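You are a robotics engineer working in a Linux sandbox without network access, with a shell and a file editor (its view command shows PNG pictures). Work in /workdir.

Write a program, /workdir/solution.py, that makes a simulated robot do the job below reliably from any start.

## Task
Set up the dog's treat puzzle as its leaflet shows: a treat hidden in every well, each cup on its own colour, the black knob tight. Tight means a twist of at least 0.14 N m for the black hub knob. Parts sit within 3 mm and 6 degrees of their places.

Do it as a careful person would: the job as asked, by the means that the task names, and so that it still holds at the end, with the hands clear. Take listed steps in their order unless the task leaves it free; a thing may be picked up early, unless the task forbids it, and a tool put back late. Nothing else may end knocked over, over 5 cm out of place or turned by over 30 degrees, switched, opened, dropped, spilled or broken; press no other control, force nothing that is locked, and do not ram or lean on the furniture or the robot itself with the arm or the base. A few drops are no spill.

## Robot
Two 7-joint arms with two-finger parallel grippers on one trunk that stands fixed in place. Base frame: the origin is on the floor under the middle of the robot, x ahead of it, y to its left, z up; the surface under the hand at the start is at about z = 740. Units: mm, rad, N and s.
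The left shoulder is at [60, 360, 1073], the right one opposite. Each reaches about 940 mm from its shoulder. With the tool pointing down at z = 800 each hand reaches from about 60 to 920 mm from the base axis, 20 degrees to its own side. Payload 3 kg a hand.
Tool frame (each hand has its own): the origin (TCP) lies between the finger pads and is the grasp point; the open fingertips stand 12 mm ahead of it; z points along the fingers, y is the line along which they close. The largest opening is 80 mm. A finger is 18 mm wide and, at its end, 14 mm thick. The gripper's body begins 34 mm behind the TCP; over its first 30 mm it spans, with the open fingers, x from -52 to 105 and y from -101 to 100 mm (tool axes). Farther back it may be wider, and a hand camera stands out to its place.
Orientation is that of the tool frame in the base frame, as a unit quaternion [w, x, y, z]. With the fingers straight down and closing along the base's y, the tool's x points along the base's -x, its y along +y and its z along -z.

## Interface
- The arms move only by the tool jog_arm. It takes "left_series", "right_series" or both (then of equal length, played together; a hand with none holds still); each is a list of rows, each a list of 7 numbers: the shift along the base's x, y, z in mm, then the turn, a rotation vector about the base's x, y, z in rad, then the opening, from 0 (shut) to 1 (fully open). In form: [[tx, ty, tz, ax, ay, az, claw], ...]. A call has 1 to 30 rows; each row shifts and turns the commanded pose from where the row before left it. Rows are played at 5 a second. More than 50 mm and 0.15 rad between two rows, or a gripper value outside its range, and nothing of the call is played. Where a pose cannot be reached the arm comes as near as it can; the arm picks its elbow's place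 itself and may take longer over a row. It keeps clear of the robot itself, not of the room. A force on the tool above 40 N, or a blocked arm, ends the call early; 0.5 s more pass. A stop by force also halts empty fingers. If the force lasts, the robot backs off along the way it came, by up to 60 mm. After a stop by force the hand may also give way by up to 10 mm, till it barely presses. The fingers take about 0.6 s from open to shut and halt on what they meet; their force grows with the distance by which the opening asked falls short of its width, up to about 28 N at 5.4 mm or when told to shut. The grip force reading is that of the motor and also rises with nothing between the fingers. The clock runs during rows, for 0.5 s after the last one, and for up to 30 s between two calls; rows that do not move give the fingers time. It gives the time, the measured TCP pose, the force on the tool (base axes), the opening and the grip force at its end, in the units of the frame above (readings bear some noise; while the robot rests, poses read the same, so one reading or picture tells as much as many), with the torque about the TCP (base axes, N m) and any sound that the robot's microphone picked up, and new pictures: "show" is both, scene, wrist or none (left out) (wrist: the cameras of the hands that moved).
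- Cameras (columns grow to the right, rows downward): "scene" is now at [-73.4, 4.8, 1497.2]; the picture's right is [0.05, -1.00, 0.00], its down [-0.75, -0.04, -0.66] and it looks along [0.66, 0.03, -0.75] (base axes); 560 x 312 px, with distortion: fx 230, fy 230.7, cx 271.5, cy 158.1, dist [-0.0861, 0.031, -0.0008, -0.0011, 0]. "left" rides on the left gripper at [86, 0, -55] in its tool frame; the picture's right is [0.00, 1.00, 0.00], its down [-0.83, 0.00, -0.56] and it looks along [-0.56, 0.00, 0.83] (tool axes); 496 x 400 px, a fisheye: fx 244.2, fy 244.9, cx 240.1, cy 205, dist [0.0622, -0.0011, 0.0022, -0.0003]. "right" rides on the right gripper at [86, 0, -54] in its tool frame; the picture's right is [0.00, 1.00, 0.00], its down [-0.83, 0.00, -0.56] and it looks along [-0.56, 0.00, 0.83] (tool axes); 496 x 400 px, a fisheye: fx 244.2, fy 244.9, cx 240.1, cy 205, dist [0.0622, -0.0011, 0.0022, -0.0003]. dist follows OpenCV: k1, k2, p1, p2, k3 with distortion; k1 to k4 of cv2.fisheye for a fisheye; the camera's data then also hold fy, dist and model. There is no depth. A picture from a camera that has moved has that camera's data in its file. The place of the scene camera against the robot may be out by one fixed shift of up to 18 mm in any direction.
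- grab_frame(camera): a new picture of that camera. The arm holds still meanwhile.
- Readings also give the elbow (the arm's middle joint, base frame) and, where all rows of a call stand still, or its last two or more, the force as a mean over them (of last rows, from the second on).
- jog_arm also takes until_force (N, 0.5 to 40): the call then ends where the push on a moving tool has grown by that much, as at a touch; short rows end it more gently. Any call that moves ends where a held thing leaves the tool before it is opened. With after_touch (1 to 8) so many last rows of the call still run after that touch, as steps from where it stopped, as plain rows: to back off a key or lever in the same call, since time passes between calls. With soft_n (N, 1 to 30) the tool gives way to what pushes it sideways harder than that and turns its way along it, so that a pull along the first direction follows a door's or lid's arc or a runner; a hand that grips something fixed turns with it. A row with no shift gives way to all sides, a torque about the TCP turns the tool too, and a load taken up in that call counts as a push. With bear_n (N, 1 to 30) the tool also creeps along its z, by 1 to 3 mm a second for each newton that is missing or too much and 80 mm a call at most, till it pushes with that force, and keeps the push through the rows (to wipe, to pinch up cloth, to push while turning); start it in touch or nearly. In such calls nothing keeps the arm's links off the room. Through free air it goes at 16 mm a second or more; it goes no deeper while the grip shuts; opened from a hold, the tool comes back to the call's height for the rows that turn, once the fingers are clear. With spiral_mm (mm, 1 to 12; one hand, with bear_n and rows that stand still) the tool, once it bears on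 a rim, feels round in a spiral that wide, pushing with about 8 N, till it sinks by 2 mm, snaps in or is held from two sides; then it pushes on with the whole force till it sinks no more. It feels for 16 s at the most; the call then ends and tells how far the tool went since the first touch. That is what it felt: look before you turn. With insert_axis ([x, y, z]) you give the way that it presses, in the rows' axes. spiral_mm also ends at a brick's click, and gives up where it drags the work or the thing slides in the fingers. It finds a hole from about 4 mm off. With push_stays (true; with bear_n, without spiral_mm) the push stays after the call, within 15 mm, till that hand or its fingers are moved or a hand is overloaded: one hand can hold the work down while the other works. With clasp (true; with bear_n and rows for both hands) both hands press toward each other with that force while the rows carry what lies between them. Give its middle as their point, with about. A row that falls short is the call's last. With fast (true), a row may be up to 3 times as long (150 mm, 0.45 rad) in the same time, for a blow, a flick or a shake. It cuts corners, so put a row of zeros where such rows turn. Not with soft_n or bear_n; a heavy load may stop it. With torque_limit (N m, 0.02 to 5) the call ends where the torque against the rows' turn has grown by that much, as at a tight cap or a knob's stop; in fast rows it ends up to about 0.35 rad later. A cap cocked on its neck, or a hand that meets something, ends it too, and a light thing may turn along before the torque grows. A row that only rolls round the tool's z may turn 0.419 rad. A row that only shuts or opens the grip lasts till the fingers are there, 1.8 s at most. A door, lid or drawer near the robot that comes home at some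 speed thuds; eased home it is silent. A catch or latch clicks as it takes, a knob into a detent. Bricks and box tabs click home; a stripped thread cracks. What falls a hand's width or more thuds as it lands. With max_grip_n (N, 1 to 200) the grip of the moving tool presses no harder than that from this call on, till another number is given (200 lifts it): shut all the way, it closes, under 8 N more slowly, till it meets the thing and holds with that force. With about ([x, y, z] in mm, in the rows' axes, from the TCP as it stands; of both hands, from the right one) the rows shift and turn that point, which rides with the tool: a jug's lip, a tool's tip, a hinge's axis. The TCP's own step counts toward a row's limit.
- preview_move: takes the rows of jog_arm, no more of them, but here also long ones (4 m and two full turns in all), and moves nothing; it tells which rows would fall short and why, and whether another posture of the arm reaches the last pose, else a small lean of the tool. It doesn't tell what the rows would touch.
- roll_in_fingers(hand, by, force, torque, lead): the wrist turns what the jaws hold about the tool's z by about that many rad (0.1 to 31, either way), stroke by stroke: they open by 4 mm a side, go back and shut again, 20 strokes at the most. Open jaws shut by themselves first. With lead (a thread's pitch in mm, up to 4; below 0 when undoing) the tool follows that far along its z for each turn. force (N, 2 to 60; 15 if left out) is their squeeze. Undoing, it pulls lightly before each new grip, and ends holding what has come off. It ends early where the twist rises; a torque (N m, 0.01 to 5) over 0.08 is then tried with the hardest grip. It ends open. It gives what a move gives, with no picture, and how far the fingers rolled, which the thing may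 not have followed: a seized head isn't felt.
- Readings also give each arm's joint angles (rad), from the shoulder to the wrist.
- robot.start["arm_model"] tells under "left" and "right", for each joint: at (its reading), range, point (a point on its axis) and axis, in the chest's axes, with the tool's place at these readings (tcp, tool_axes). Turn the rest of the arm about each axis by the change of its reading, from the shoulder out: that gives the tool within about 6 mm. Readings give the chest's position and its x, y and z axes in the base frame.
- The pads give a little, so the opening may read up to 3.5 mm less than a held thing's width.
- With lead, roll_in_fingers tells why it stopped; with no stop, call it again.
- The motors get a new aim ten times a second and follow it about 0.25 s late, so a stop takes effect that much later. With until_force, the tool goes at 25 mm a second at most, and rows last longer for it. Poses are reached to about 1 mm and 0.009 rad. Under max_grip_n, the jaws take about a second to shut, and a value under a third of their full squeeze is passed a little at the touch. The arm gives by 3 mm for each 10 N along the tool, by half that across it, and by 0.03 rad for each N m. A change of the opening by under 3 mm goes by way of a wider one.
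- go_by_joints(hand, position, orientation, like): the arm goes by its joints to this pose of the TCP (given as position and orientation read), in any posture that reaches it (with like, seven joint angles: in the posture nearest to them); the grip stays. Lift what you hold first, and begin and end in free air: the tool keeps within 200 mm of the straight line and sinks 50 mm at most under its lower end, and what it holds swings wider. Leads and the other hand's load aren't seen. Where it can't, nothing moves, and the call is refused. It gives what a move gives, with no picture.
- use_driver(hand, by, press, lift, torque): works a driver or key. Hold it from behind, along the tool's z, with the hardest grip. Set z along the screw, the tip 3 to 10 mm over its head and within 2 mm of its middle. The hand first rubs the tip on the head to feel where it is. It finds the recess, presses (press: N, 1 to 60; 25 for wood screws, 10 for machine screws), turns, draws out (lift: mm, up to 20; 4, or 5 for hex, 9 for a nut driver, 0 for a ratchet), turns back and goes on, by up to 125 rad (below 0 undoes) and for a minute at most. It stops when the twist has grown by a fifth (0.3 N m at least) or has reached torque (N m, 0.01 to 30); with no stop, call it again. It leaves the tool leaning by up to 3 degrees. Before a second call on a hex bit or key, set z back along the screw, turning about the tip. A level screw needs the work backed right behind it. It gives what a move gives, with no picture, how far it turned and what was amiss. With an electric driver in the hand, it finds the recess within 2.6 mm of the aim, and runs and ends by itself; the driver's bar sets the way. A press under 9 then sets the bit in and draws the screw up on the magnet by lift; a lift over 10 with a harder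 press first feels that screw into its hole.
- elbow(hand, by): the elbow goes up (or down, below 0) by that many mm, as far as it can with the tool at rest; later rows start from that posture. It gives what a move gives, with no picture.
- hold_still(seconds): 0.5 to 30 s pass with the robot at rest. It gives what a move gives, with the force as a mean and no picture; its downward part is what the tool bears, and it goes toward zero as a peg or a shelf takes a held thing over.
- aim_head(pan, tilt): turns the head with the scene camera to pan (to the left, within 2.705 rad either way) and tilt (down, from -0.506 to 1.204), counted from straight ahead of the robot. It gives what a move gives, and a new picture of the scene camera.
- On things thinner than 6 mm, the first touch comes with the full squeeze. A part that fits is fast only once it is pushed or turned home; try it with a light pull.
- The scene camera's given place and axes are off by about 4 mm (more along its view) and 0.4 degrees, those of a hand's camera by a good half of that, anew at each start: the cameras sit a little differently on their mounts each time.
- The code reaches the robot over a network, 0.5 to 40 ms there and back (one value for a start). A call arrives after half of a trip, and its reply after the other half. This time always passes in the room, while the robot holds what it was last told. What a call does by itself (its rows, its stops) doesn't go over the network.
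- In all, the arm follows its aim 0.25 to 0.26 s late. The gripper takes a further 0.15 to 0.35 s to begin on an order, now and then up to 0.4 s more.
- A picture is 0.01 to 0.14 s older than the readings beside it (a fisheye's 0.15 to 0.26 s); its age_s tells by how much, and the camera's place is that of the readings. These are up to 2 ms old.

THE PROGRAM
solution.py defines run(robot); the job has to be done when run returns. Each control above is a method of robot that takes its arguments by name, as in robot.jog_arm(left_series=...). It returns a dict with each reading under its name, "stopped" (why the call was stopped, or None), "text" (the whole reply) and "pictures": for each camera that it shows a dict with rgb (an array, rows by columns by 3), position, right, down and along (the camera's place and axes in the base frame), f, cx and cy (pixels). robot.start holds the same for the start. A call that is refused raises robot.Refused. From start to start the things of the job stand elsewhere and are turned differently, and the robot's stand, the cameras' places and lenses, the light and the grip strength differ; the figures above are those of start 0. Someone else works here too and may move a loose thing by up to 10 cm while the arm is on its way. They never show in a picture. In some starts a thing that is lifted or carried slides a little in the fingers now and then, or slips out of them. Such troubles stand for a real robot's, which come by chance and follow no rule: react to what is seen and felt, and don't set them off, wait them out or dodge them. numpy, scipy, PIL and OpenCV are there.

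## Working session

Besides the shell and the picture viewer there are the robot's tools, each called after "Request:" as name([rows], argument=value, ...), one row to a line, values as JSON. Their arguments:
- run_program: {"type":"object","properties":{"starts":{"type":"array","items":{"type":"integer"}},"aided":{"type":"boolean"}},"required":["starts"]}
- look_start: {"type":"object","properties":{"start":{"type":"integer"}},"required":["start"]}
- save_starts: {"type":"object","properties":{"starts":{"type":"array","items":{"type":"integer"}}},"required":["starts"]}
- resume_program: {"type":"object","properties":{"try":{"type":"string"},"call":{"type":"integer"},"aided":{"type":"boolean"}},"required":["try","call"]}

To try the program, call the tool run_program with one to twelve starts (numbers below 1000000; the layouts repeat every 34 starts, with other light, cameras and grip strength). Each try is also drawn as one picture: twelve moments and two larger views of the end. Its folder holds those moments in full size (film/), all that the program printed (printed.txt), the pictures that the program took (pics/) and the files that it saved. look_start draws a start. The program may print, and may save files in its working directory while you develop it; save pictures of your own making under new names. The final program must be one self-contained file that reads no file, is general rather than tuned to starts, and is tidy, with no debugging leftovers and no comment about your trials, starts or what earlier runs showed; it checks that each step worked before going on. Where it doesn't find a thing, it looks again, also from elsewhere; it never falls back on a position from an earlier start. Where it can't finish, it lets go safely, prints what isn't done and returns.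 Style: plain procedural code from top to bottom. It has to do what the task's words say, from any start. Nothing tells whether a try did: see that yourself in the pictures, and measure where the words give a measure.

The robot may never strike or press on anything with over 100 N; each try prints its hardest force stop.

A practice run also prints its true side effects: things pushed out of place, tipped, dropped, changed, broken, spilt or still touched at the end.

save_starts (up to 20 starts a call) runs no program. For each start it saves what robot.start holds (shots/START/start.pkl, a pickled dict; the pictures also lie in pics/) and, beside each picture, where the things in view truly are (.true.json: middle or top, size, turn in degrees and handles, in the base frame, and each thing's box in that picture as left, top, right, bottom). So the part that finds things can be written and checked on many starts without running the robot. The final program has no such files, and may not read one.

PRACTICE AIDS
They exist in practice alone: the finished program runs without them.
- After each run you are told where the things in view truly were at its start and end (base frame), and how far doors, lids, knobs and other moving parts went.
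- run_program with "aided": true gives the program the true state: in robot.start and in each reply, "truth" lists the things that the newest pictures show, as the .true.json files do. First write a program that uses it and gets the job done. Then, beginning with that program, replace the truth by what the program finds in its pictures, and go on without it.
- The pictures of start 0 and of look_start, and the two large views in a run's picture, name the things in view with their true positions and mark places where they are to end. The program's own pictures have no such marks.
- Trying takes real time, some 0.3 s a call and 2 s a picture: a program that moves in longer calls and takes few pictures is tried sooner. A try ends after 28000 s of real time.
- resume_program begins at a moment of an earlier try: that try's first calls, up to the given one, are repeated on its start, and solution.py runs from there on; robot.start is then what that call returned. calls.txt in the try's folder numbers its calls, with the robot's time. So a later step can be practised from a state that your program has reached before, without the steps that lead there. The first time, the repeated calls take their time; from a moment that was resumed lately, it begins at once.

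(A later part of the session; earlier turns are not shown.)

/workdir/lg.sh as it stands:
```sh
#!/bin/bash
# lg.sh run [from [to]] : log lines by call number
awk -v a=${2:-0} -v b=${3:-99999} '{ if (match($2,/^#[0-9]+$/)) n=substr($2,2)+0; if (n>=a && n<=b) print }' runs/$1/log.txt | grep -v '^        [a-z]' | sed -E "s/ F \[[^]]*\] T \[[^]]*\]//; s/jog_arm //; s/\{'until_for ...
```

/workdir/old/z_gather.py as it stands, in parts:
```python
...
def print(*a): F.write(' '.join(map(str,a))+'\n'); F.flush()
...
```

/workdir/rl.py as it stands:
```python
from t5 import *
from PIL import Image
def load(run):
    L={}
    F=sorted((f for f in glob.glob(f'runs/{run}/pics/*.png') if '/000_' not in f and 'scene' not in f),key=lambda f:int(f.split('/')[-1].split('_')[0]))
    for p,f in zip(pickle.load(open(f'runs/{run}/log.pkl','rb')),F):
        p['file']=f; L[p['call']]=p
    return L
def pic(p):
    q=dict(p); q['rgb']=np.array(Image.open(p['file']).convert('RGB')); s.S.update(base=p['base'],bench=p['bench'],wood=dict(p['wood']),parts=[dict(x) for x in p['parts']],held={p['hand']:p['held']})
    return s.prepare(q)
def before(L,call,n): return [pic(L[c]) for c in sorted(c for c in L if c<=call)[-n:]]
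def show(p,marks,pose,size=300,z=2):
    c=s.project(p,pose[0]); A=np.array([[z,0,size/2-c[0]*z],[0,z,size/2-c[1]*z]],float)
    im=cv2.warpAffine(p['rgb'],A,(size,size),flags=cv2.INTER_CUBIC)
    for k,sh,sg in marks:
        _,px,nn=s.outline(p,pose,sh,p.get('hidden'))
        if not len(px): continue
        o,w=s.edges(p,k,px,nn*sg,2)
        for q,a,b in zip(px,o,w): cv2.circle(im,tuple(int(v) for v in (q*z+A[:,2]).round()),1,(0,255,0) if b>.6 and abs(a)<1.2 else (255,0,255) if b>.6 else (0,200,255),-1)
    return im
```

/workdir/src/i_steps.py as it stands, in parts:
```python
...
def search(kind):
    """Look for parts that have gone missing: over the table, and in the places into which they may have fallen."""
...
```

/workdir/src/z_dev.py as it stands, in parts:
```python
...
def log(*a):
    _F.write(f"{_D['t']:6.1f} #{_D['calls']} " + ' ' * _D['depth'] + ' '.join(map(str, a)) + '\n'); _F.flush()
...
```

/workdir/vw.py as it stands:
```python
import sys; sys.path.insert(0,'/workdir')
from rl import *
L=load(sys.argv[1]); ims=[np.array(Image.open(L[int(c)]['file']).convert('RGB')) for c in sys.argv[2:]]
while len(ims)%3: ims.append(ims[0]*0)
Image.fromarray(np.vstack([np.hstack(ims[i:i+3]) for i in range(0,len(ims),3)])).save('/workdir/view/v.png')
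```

```bash
cd /workdir && for f in runs/01[6-9]_*/log.txt runs/02[047]_*/log.txt; do grep -B2 "passed its limit" $f | sed -E "s/^ *[0-9.]+ //; s/ +/ /g; s/jog_arm //; s/ T \[[^]]*\]//; s/stops so far.*//" | cut -c1-150 | sed "s|^|$(echo $f | cut -d/ -f2) |"; done | head -50; python3 - <<'EOF'
import re,glob,collections
C=collections.Counter(); H=[]
for f in sorted(glob.glob('/workdir/runs/02[047]_*/log.txt')):
    L=open(f).read().split('\n'); kind=None
    for i,l in enumerate(L):
        m=re.search(r' bring (\w+)',l)
        if m: kind=m.group(1)
        m=re.search(r'check_hold -> \(\[([^]]*)\] l(\d+) y([-\d.]+)',l)
        if m: hz=float(m.group(1).split()[2]); lean=int(m.group(2)); hy=float(m.group(3))
        m=re.search(r'lower -> ([-\d.]+) \(\[([^]]*)\] l(\d+) y([-\d.]+)',l)
        if m and kind=='peg' and '163' not in f:
            p=[float(v) for v in m.group(2).split()]
            if abs(p[0]-12)<9 and p[2]>0: H.append((p[2],lean,hz,float(m.group(1)),'TOUCH' in L[i-1]))
print(sorted(H))
EOF
```

```text
018_start45 #753 PREVIEW right hand would fall short: row 14, 15, 16 (row 14: the arm would meet the other arm; short by 19.0 mm and 0.175 rad; another posture of
018_start45 #754 PREVIEW right hand would fall short: row 10, 11, 12, 13, 14, 15, 16 (row 10: the arm would meet the other arm; short by 14.0 mm and 0.105 rad; no
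018_start45 #757 > {} [-239.5 19. 61.6] F [0.6, -1.4, -0.7] w 60.0 | STOP 
018_start45 --
018_start45 #773 swing_elbow -> right 3 [0.02, 0.52, 0.56, 2.31, -1.1, 0.07, -2.05] got [0.408, 0.365, 0.302, 2.44, -0.105, -0.024, -2.84]
018_start45 #776 swing_elbow -> right 2 [0.05, 0.45, 0.54, 2.35, -0.96, 0.07, -2.16] got [0.044, 0.449, 0.545, 2.354, -0.97, 0.07, -2.161]
018_start45 #777 > {} [-252.7 28.5 66.7] F [2.0, -0.1, -0.6] w 60.0 | STOP 
018_start45 --
018_start45 #787 PREVIEW right hand would fall short: row 2, 3, 4 (row 2: the arm would meet the other arm; short by 7.0 mm and 0.017 rad; another posture of the 
018_start45 #790 swing_elbow -> right 1 [0.09, 0.51, 0.47, 2.28, -1.43, -0.04, -1.73] got [0.056, 0.464, 0.513, 2.309, -1.361, -0.01, -1.819]
018_start45 #791 > {} [-260.7 38.3 75.6] F [0.6, -0.2, -1.1] w 60.0 | STOP 
018_start45 --
018_start45 #803 REFUSED go_by_joints it found no way there; nothing moved
018_start45 #803 swing_elbow -> right 3 [0.42, 0.5, 0.27, 2.0, -2.69, -0.17, -0.36] got [0.122, 0.494, 0.475, 2.204, -1.868, -0.037, -1.332]
018_start45 #804 > {} [-268.5 46.3 74.6] F [0.4, -0.4, -1.1] w 60.0 | STOP 
018_start45 --
018_start45 #1252 survey
018_start45 #1274 swing_elbow -> left 1 [0.33, 1.12, -0.55, 0.96, 0.53, 1.18, -0.18] got [0.316, 1.11, -0.531, 0.96, 0.51, 1.176, -0.173]
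018_start45 #1275 > {} [193.7 375.4 103.2] F [-4.7, -2.1, 1.1] w 60.1 | STOP 
018_start49 #106 follow_base -> True [704.8 101.3 775.9] y-0.02 [79]
018_start49 #111 lower -> 0.2 ([49.9 94.8 11.5] l0 y-15.0) xy[ 0.1 -0.2]
018_start49 #112 > {} [49.3 96. 23.5] F [-0.3, -0.1, 0.9] w 31.4 | STOP 
018_start49 --
018_start49 #1630 search peg
018_start49 #1630 survey
018_start49 #1635 > {} [200.7 371.2 79.4] F [-0.3, -0.6, -0.3] w 59.7 | STOP 
018_start59 #361 follow_base -> True [705.8 -48.6 775.9] y0.08 [78]
018_start59 #368 lower -> 0.1 ([-69.8 34. 7.5] l0 y-29.9) xy[-0.4 -1. ]
018_start59 #369 > {} [-70.9 33. 19.7] F [0.0, -0.4, 0.2] w 27.3 | STOP 
019_start120 #171 TWIST [2.475, 1.325, -1.103, 2.628, 2.354, 0.265, -0.274]
019_start120 #171 unwind left ([-243.8 79.7 81.5] l52 y17.4) [2.475, 1.325, -1.103, 2.628, 2.354, 0.265, -0.274]
019_start120 #173 > go_by_joints {'hand': 'left', 'like': [1.8627500000000001, 0.697, -0.90825, 2.56775, 1.64175, 0.5335000000000001, -0.20299999999999999], 'posit
020_start139 #525 follow_base -> True [755.5 51. 775.9] y0.04 [78]
020_start139 #527 lower -> -0.1 ([ 12.2 -95.8 9. ] l0 y-15.0) xy[-0.4 -0.3]
020_start139 #528 > {} [ 8.1 -95.6 25.2] F [-0.8, -0.4, 0.4] w 31.5 | STOP 
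027_start266 #527 follow_base -> True [755. 102.2 775.9] y-0.09 [76]
027_start266 #531 lower -> 0.9 ([ 11.9 -95. 6. ] l0 y59.9) xy[0.1 0.3]
027_start266 #532 > {} [ 10.4 -95. 23.5] F [-0.1, 0.2, 1.4] w 33.9 | STOP 
[(6.0, 0, 14.2, 3.4, True), (6.0, 0, 14.2, 3.4, True), (6.0, 0, 14.5, 2.9, True), (6.0, 0, 14.5, 2.9, True), (6.0, 0, 17.1, 0.6, True), (6.0, 0, 17.1, 1.0, True), (6.0, 0, 17.1, 1.2, True), (6.0, 0, 17.1, 15.4, True), (6.0, 0, 17.1, 16.5, True), (6.0, 0, 17.2, 1.0, True), (6.0, 0, 17.2, 1.2, True), (6.0, 0, 17.2, 16.1, True), (6.0, 0, 17.3, 0.7, True), (6.0, 0, 17.3, 1.0, True), (6.0, 0, 17.3, 1.1, True), (6.0, 0, 17.3, 14.8, True), (6.0, 0, 17.4, 0.7, True), (6.0, 0, 17.4, 1.3, True), (6.0, 0, 17.4, 1.5, True), (6.0, 0, 17.5, -0.0, True), (6.0, 0, 17.5, 0.7, True), (6.0, 0, 17.6, 0.0, False), (6.0, 0, 17.6, 0.6, True), (6.0, 0, 17.6, 0.7, True), (6.0, 0, 17.6, 1.1, True), (6.0, 0, 17.6, 1.3, True), (6.0, 0, 17.7, 0.1, True), (6.0, 0, 17.7, 0.8, True), (6.0, 0, 17.7, 1.0, True), (6.0, 0, 17.7, 1.1, True), (6.0, 0, 17.8, 0.4, False), (6.0, 0, 17.8, 0.7, True), (6.0, 0, 17.8, 1.1, True), (6.0, 0, 17.8, 1.5, True), (6.0, 0, 18.2, 0.0, True), (6.0, 0, 20.1, -0.9, False), (6.0, 0, 20.1, 12.6, True), (6.0, 1, 17.5, 0.4, True), (6.0, 1, 17.5, 0.4, True), (6.0, 1, 17.5, 0.9, False), (6.0, 1, 17.6, 0.6, True), (6.0, 1, 17.8, 0.1, False), (6.0, 1, 17.8, 0.2, False), (6.0, 1, 17.9, 0.4, True), (6.0, 15, 13.7, 1.4, True), (6.0, 15, 13.7, 15.5, True), (6.0, 53, 15.3, 3.4, True), (6.0, 53, 15.3, 3.7, True), (6.0, 53, 15.3, 3.7, True), (6.0, 53, 15.3, 4.1, True), (9.0, 0, 14.4, 1.1, False), (9.0, 0, 14.4, 12.4, True), (9.0, 0, 15.5, -1.3, True), (9.0, 0, 16.4, 0.2, False), (9.0, 0, 16.6, 0.9, False), (9.0, 0, 16.6, 1.2, False), (9.0, 0, 16.8, -0.8, False), (9.0, 0, 16.9, -2.3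, False), (9.0, 0, 16.9, -0.3, False), (9.0, 0, 16.9, -0.1, False), (9.0, 0, 16.9, -0.0, False), (9.0, 0, 17.0, -1.6, True), (9.0, 0, 17.0, -0.9, False), (9.0, 0, 17.0, 0.1, False), (9.0, 0, 17.0, 0.3, False), (9.0, 0, 17.1, -1.6, False), (9.0, 0, 17.1, 12.2, True), (9.0, 0, 17.2, -2.1, False), (9.0, 0, 17.2, -0.2, False), (9.0, 0, 17.3, 0.4, False), (9.0, 0, 17.3, 0.8, False), (9.0, 7, 17.5, -0.0, False), (9.0, 15, 13.7, 12.8, True), (9.0, 15, 13.7, 13.9, True), (9.0, 15, 16.4, -0.1, False), (9.0, 15, 16.4, 1.2, False), (9.0, 15, 16.4, 3.1, True), (9.0, 15, 16.9, -0.7, False), (9.0, 15, 16.9, 0.3, False), (9.0, 15, 16.9, 1.2, False), (9.0, 15, 17.1, 0.7, False), (9.0, 22, 15.1, 12.2, True), (9.0, 22, 15.1, 12.7, True), (9.0, 23, 17.0, 0.8, False), (12.0, 0, 14.0, -0.3, False), (12.0, 23, 16.6, 0.3, False), (12.0, 30, 16.6, 0.1, False), (12.0, 30, 16.6, 8.6, True), (12.0, 45, 16.3, 6.2, True), (12.0, 45, 16.3, 7.2, True), (12.0, 52, 14.9, 0.8, False), (12.0, 53, 15.3, 0.1, False), (12.0, 53, 15.3, 17.3, True), (12.0, 53, 15.3, 17.6, True)]
```

```bash
cd /workdir && W=200 ./lg.sh 020_start139 515 537; W=200 ./lg.sh 018_start59 360 377; W=200 ./lg.sh 018_start49 104 120;  python3 vw.py 027_start266 527 536 539
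```

```text
#518 pick -> True w21.7 [peg ([ 2.4 -0. 16.9] l15 y15.0)]
#525 check_hold -> ([ 1.9 -0.1 16.4] l15 y15.0) pitch-14.7 err[ 1.2 -0.9 0.2] t2 y174.0 [49] [51] [31] [24]
#525 follow_base -> True [755.5 51. 775.9] y0.04 [78]
#527 lower -> -0.1 ([ 12.2 -95.8 9. ] l0 y-15.0) xy[-0.4 -0.3]
#528 > {} [ 8.1 -95.6 25.2] w 31.5 | STOP stops so far: 1, the hardest at 40 N / stopped in row 1 (right hand): the force on the tool passed its limit at 40 N (the readings are from after the stop); t
#535 follow_base -> True [755.9 51.5 775.9] y-0.04 [93 90]
#535 offset_of -> peg ([-0.8 -0.1 2.4] l1 y0.0) [99 93] fill0.99 goal-true err[ 0.8 -0.5 -0.1] t0 y173.0
#535 review
#535 unwind right ([ -16.8 -179. 77.3] l40 y-65.9) [0.527, 0.733, -0.082, 1.71, 1.656, 0.01, -0.017]
#361 check_hold -> ([-0.2 -0.4 12. ] l0 y105.0) pitch-0.2 err[ 0.2 -0.4 0.2] t0 y-160.0 [86] [92] [90] [89]
#361 follow_base -> True [705.8 -48.6 775.9] y0.08 [78]
#368 lower -> 0.1 ([-69.8 34. 7.5] l0 y-29.9) xy[-0.4 -1. ]
#369 > {} [-70.9 33. 19.7] w 27.3 | STOP stops so far: 1, the hardest at 40 N / stopped in row 1 (right hand): the force on the tool passed its limit at 40 N (the readings are from after the stop); th
#376 follow_base -> True [706. -48.8 775.9] y-0.00 [77 72]
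#376 offset_of -> treat ([ 0.3 -0.9 -1.1] l1 y0.0) [54 67] fill0.75 goal-true err[ 0.4 0.2 -0.1] t0 y-160.0
#376 review
#106 check_hold -> ([-1.2 -0. 11.8] l0 y-45.0) pitch-0.1 err[-0.6 0.1 -0.4] t0 y-151.0 [93] [94] [95] [3]
#106 follow_base -> True [704.8 101.3 775.9] y-0.02 [79]
#111 lower -> 0.2 ([49.9 94.8 11.5] l0 y-15.0) xy[ 0.1 -0.2]
#112 > {} [49.3 96. 23.5] w 31.4 | STOP stops so far: 1, the hardest at 40 N / stopped in row 1 (left hand): the force on the tool passed its limit at 40 N (the readings are from after the stop); the 
#119 follow_base -> True [704.8 101.6 775.9] y0.03 [79 78]
#119 offset_of -> treat ([-0.2 -1.3 -0.2] l1 y-0.0) [52 78] fill0.95 goal-true err[-0.3 0.6 -0.1] t0 y-152.0
#119 bring treat [ 50 -95 -9] barred 0
```

View /workdir/view/v.png

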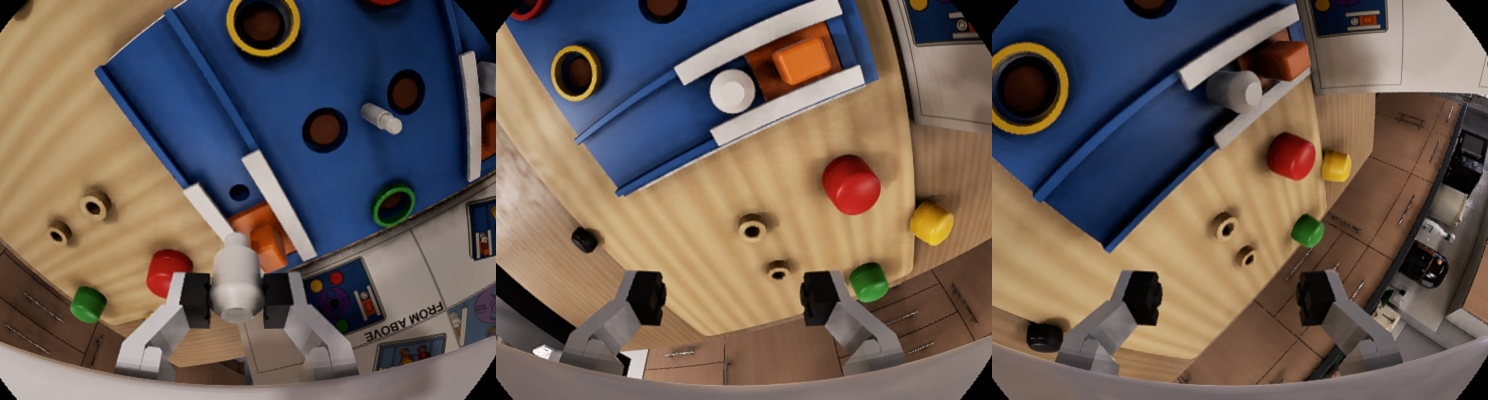

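```bash
cd /workdir && python3 - <<'EOF'
import re,glob,collections,numpy as np
H=collections.defaultdict(list)
for f in sorted(glob.glob('/workdir/runs/02[047]_*/log.txt')):
    L=open(f).read().split('\n'); kind=None
    for i,l in enumerate(L):
        m=re.search(r' bring (\w+) \[([^]]*)\]',l)
        if m: kind=m.group(1); place=[float(v) for v in m.group(2).split()]
        m=re.search(r'check_hold -> \(\[([^]]*)\] l(\d+) y([-\d.]+)',l)
        if m: hz=float(m.group(1).split()[2]); lean=int(m.group(2))
        m=re.search(r'lower -> ([-\d.]+) \(\[([^]]*)\] l(\d+) y([-\d.]+)',l)
        if m and kind=='treat' and lean<3:
            p=[float(v) for v in m.group(2).split()]
            if np.hypot(p[0]-place[0],p[1]-place[1])>12: continue
            w='rail' if abs(place[1])==95 else 'open' if place[0]==0 else 'ring'
            H[w].append((round(p[2]+hz+float(m.group(1)),1),'TOUCH' in L[i-1]))
for w,h in H.items():
    print(w,len(h),'touch',sorted(z for z,t in h if t),'free',np.percentile([z for z,t in h if not t],[0,5,25,50,75,100]).round(1))
EOF
grep -h touch_deck runs/027_*/log.txt | awk '{printf "%s ",$NF}'; echo; grep -h -B1 touch_deck runs/027_start266/log.txt | cut -c1-200
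```

```text
rail 67 touch [23.3, 23.3, 23.4, 23.4, 23.4, 23.5, 23.5, 23.6] free [22.2 23.3 23.6 24.2 25.2 27.1]
open 70 touch [] free [12.4 12.7 13.4 14.  14.6 17. ]
ring 93 touch [19.4, 19.4] free [19.1 19.3 19.6 20.  20.9 23.5]
776.2 775.9 775.7 776.1 776.0 776.0 775.9 775.9 775.9 775.9 775.9 775.9 
  98.0 #70  > jog_arm {'until_force': 2} [-34.2  43.4  12.5] F [-0.4, -0.9, 0.3] T [0.0, -0.02, 0.02] w 0.1 | STOP TOUCH 
  98.7 #71 touch_deck -> 775.9
```

```bash
cd /workdir; ls; wc -l src/*.py; cat src/h_handle.py
```

```text
camlib.py
chk.py
col1.py
data
devlib.py
dg.py
e1.py
ed.py
fit0.py
fk.py
lay.py
lg.sh
log.txt
m1.py
old
pics
rl.py
runs
shots
solution.py
src
start0
t1.py
t10.py
t11.py
t12.py
t13.py
t14.py
t15.py
t16.py
t17.py
t18.py
t19.py
t2.py
t20.py
t21.py
t22.py
t23.py
t24.py
t25.py
t26.py
t27.py
t28.py
t29.py
t3.py
t30.py
t31.py
t32.py
t33.py
t34.py
t35.py
t36.py
t4.py
t5.py
t6.py
t7.py
t8.py
t9.py
truthlib.py
view
vw.py
  227 src/a_shapes.py
  247 src/b_motion.py
   78 src/c_camera.py
  186 src/d_fit.py
  148 src/e_find.py
  223 src/f_survey.py
  224 src/g_plan.py
  202 src/h_handle.py
  297 src/i_steps.py
   98 src/z_dev.py
   63 src/z_exp.py
 1993 total


# ---------------------------------------------------------------- picking up and setting down

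def settle(hand, pose, tolerance=0.6):
    """Correct the last bit of the tool's error. Returns whether it touched nothing."""
    for _ in range(5):
        here = tool(hand)
        if norm(pose[0] - here[0]) < tolerance:
            break
        nearer = here[0] + 0.8 * (pose[0] - here[0]), turn(0.6 * turn_vector(pose[1] @ here[1].T)) @ here[1]
        if not play(hand, [here, nearer], rest=1, until_force=4):
            return False
    return True


def holding(hand):
    return bool(S['held'][hand]) and S['reading'][hand + '_grip_width'] > 0.5 * grip_width(*S['held'][hand])


def let_go(hand):
    """Open the fingers a little and draw them up from the part."""
    set_opening(hand, min(80, S['reading'][hand + '_grip_width'] + 12))
    S['held'][hand] = None
    nudge(hand, -45 * way_in(tool(hand)[1]), 12)


def still_there(hand, part, pictures):
    """The part's pose, made finer with a picture from just over it; None if it has been moved."""
    marks, pictures = MARKS[part['kind']], pictures + [look(hand)]
    spread = [2, 2, 0.5, FIXED, FIXED, 0.03 if part['kind'] in ORIENTED else FIXED]
    pose, shares, _ = fit(pictures, marks, part['pose'], spread, (4, 3, 2))
    likeness = shares[-1] + filled(marks, pictures[-1:], pose)
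    least = 0.45 if part['kind'] == 'peg' else 0.85  # a white peg hardly shows against glare
    return pose if likeness > least and norm(pose[0] - part['pose'][0]) < 4 else None


def pick(part, plan, pictures):
    """Grip a part as planned and lift it. Returns whether the hand holds it."""
    hand, kind, way = plan['hand'], part['kind'], way_in(plan['grip'][1])
    if not travel(hand, shifted(plan['grip'], -way * (HEIGHT[kind] / 2 + 28)), plan['opening']):
        return False
    pose = still_there(hand, part, pictures)
    if pose is None:
        return False
    grip = compose(pose, compose(inverse(part['pose']), plan['grip']))
    over = shifted(grip, -way * (HEIGHT[kind] / 2 + 11 - PADS_AT[kind]))
    if move(hand, over, 5, until_force=4) and settle(hand, over, 1) and move(hand, grip, 3, until_force=3):
        settle(hand, grip, 0.8)
    if norm(tool(hand)[0] - grip[0]) < 3:
        miss = to_local(grip, tool(hand)[0]) * [1, 0, 1]
        width = set_opening(hand, 0)
        if -7 < width - grip_width(kind, plan['hold']) < 3:
            S['held'][hand] = kind, shifted(plan['hold'], -miss)
            if nudge(hand, 20 * Z, 4, until_force=8) or not holding(hand):
                forget(part)
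                return True
            S['held'][hand] = None
    set_opening(hand, plan['opening'])
    nudge(hand, -45 * way, 12)
    return False


def check_hold(picture):
    """Measure how the part sits in the fingers, in which it may have slid down."""
    hand = picture['hand']
    kind, hold = S['held'][hand]
    pose = compose(picture['tool'], hold)
    kept, shares, _ = fit([picture], MARKS[kind], pose, [0.6] * 3 + [0.01, 0.02, 0.01], (3, 2, 2), picture['tool'][1])
    tries = [fit([picture], MARKS[kind], shifted(pose, -Z * sag), [0.3, 0.3, 5] + [0.01] * 3, (9, 6, 4, 2, 2))
             for sag in (0, 5, 10)]
    slid, better, _ = max(tries, key=lambda found: found[1][0])
    S['held'][hand] = kind, compose(inverse(picture['tool']), slid if better[0] > max(0.5, shares[0] + 0.2) else kept)


def look_for_lost(hand):
    """Look round for a part that has slipped out of the fingers."""
    under = tool(hand)[0]
    under[2] = floor_at(under)
    S['held'][hand] = None
    update(two_views(hand, under, 230), under, 220)


def carry(hand, release):
    """Carry the held part to over its pose of release. Returns whether it got there."""
    over = raised(compose(release, inverse(S['held'][hand][1])), moving_points(hand), 47)
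    return holding(hand) and travel(hand, over) and holding(hand)


def height_over(hand, release):
    return (compose(tool(hand), S['held'][hand][1])[0] - release[0])[2]


def lower(hand, release, entry, force, beyond=0):
    """Lower the held part to its pose of release, gently from where it can first touch. Returns how high it stays."""
    over = shifted(compose(release, inverse(S['held'][hand][1])), Z * (entry + 4))
    if move(hand, over, 5, until_force=5) and settle(hand, over):
        nudge(hand, -Z * (height_over(hand, release) + beyond), 1.5, until_force=force)
    return height_over(hand, release)


def on_thread(hand):
    """Whether the held knob withstands a light pull."""
    nudge(hand, 0.3 * max(0, S['reading'][hand + '_ft_force'][2]) * Z)
    return not nudge(hand, 4 * Z, 0.5, until_force=3) and holding(hand)


def insert(hand, release, drop):
    """Lower the held part to drop over its place, feeling for that if it meets a rim. Returns whether it is in."""
    kind = S['held'][hand][0]
    entry, beyond = max(0, ENTRY[kind] - drop), 1.5 * (drop < 1)
    high = lower(hand, release, entry, 4, beyond)
    if high > 2.5 and holding(hand):
        high = lower(hand, release, high - 1, 4, beyond)
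    if (high > 2.5 or kind == 'knob') and high < entry + 5 and holding(hand):
        play(hand, [tool(hand)], rest=3, bear_n=5, spiral_mm=2.5, insert_axis=[0, 0, -1])
    return holding(hand) and (on_thread(hand) if kind == 'knob' else height_over(hand, release) < 2.5)


def release_at(hand, goal, slants=None):
    """The best pose in which to let the held part go at goal, of those that the arm can get to; or None."""
    return best_release(hand, *S['held'][hand], goal, slants, surroundings(), lambda pose: can_travel(hand, pose))[1]


def put_down(hand, release, spot):
    """Let the held part go at a pose over a spot on the table or the board."""
    kind = S['held'][hand][0]
    if release and carry(hand, release):
        check_hold(look(hand))
        lower(hand, release, 2, 2)
        if not S['reading']['stopped']:
            nudge(hand, -10 * Z, 1, until_force=2)
        if holding(hand):
            let_go(hand)
            S['parts'].append(dict(kind=kind, pose=spot, place=None))


def put_aside(hand, spot, slants):
    put_down(hand, release_at(hand, spot, slants), spot)


def put_away(hand, goal, origin):
    """Put down a held part that can't be set in as it is held: upright if it can be, at worst where it came from."""
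    kind, around = S['held'][hand][0], surroundings()
    spots = upright_spots(kind, bare_points(kind, tool(hand)[0], goal, around), goal, around)
    for slants in (upright_slants(kind), [-90, -45, 45, 90]):
        for spot in spots:
            if holding(hand):
                put_aside(hand, spot, slants)
    if holding(hand) and strain(hand, compose(origin, inverse(S['held'][hand][1]))) < np.inf:
        put_down(hand, origin, origin)


def take_over(taker, giver):
    """With the hands facing each other, take a part by its top from the hand that holds its underside."""
    kind, part = S['held'][giver][0], compose(tool(giver), S['held'][giver][1])
    along = -part[1][:, 2]
    across = np.cross(along, tool(giver)[1][:, 1])
    across *= np.sign(across @ tool(taker)[1][:, 1]) / norm(across)
    grip = to_world(part, Z * (PADS_AT[kind] + 6)), np.c_[np.cross(across, along), across, along]
    held, near = (kind, compose(inverse(grip), part)), shifted(grip, -45 * along)
    opening = set_opening(taker, grip_width(*held) + 20)
    if move(taker, near, 5, until_force=4) and move(taker, grip, 3, until_force=4) and settle(taker, grip):
        if -7 < set_opening(taker, 0) - grip_width(*held) < 3:
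            set_opening(giver, min(80, S['reading'][giver + '_grip_width'] + 16))
            S['held'].update({taker: held, giver: None})
        else:
            set_opening(taker, opening)
    nudge(taker, -70 * along, 10)


def turn_over(giver):
    """Pass a part that is upside down to the other hand. Returns the hand that has it afterwards."""
    taker, = set(HANDS) - {giver}
    if travel(giver, pose_in(giver, READY)) and holding(giver):
        for hand in (taker, giver):
            unwind(hand, FACING[hand])
        if holding(giver) and all(norm(tool(hand)[0] - pose_in(hand, FACING[hand])[0]) < 30 for hand in HANDS):
            take_over(taker, giver)
        idle, S['working'] = (giver, taker) if S['held'][taker] else (taker, giver)
        unwind(idle)
        unwind(S['working'], READY)
    return S['working']


def set_in(hand, place):
    """Bring the held part to its place on the base, without letting go. Returns whether it is there."""
    for attempt in range(3):
        goal = on_base(place)
        release = release_at(hand, goal) if holding(hand) else None
        if release is None or not carry(hand, release):
            break
        release = compose(inverse(goal), release)
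        picture = look(hand)
        check_hold(picture)
        if attempt or not follow_base([picture]):
            locate_base(hand)
            if not carry(hand, compose(on_base(place), release)):
                break
        if insert(hand, compose(on_base(place), release), release[0][2]):
            return True
    return False
```

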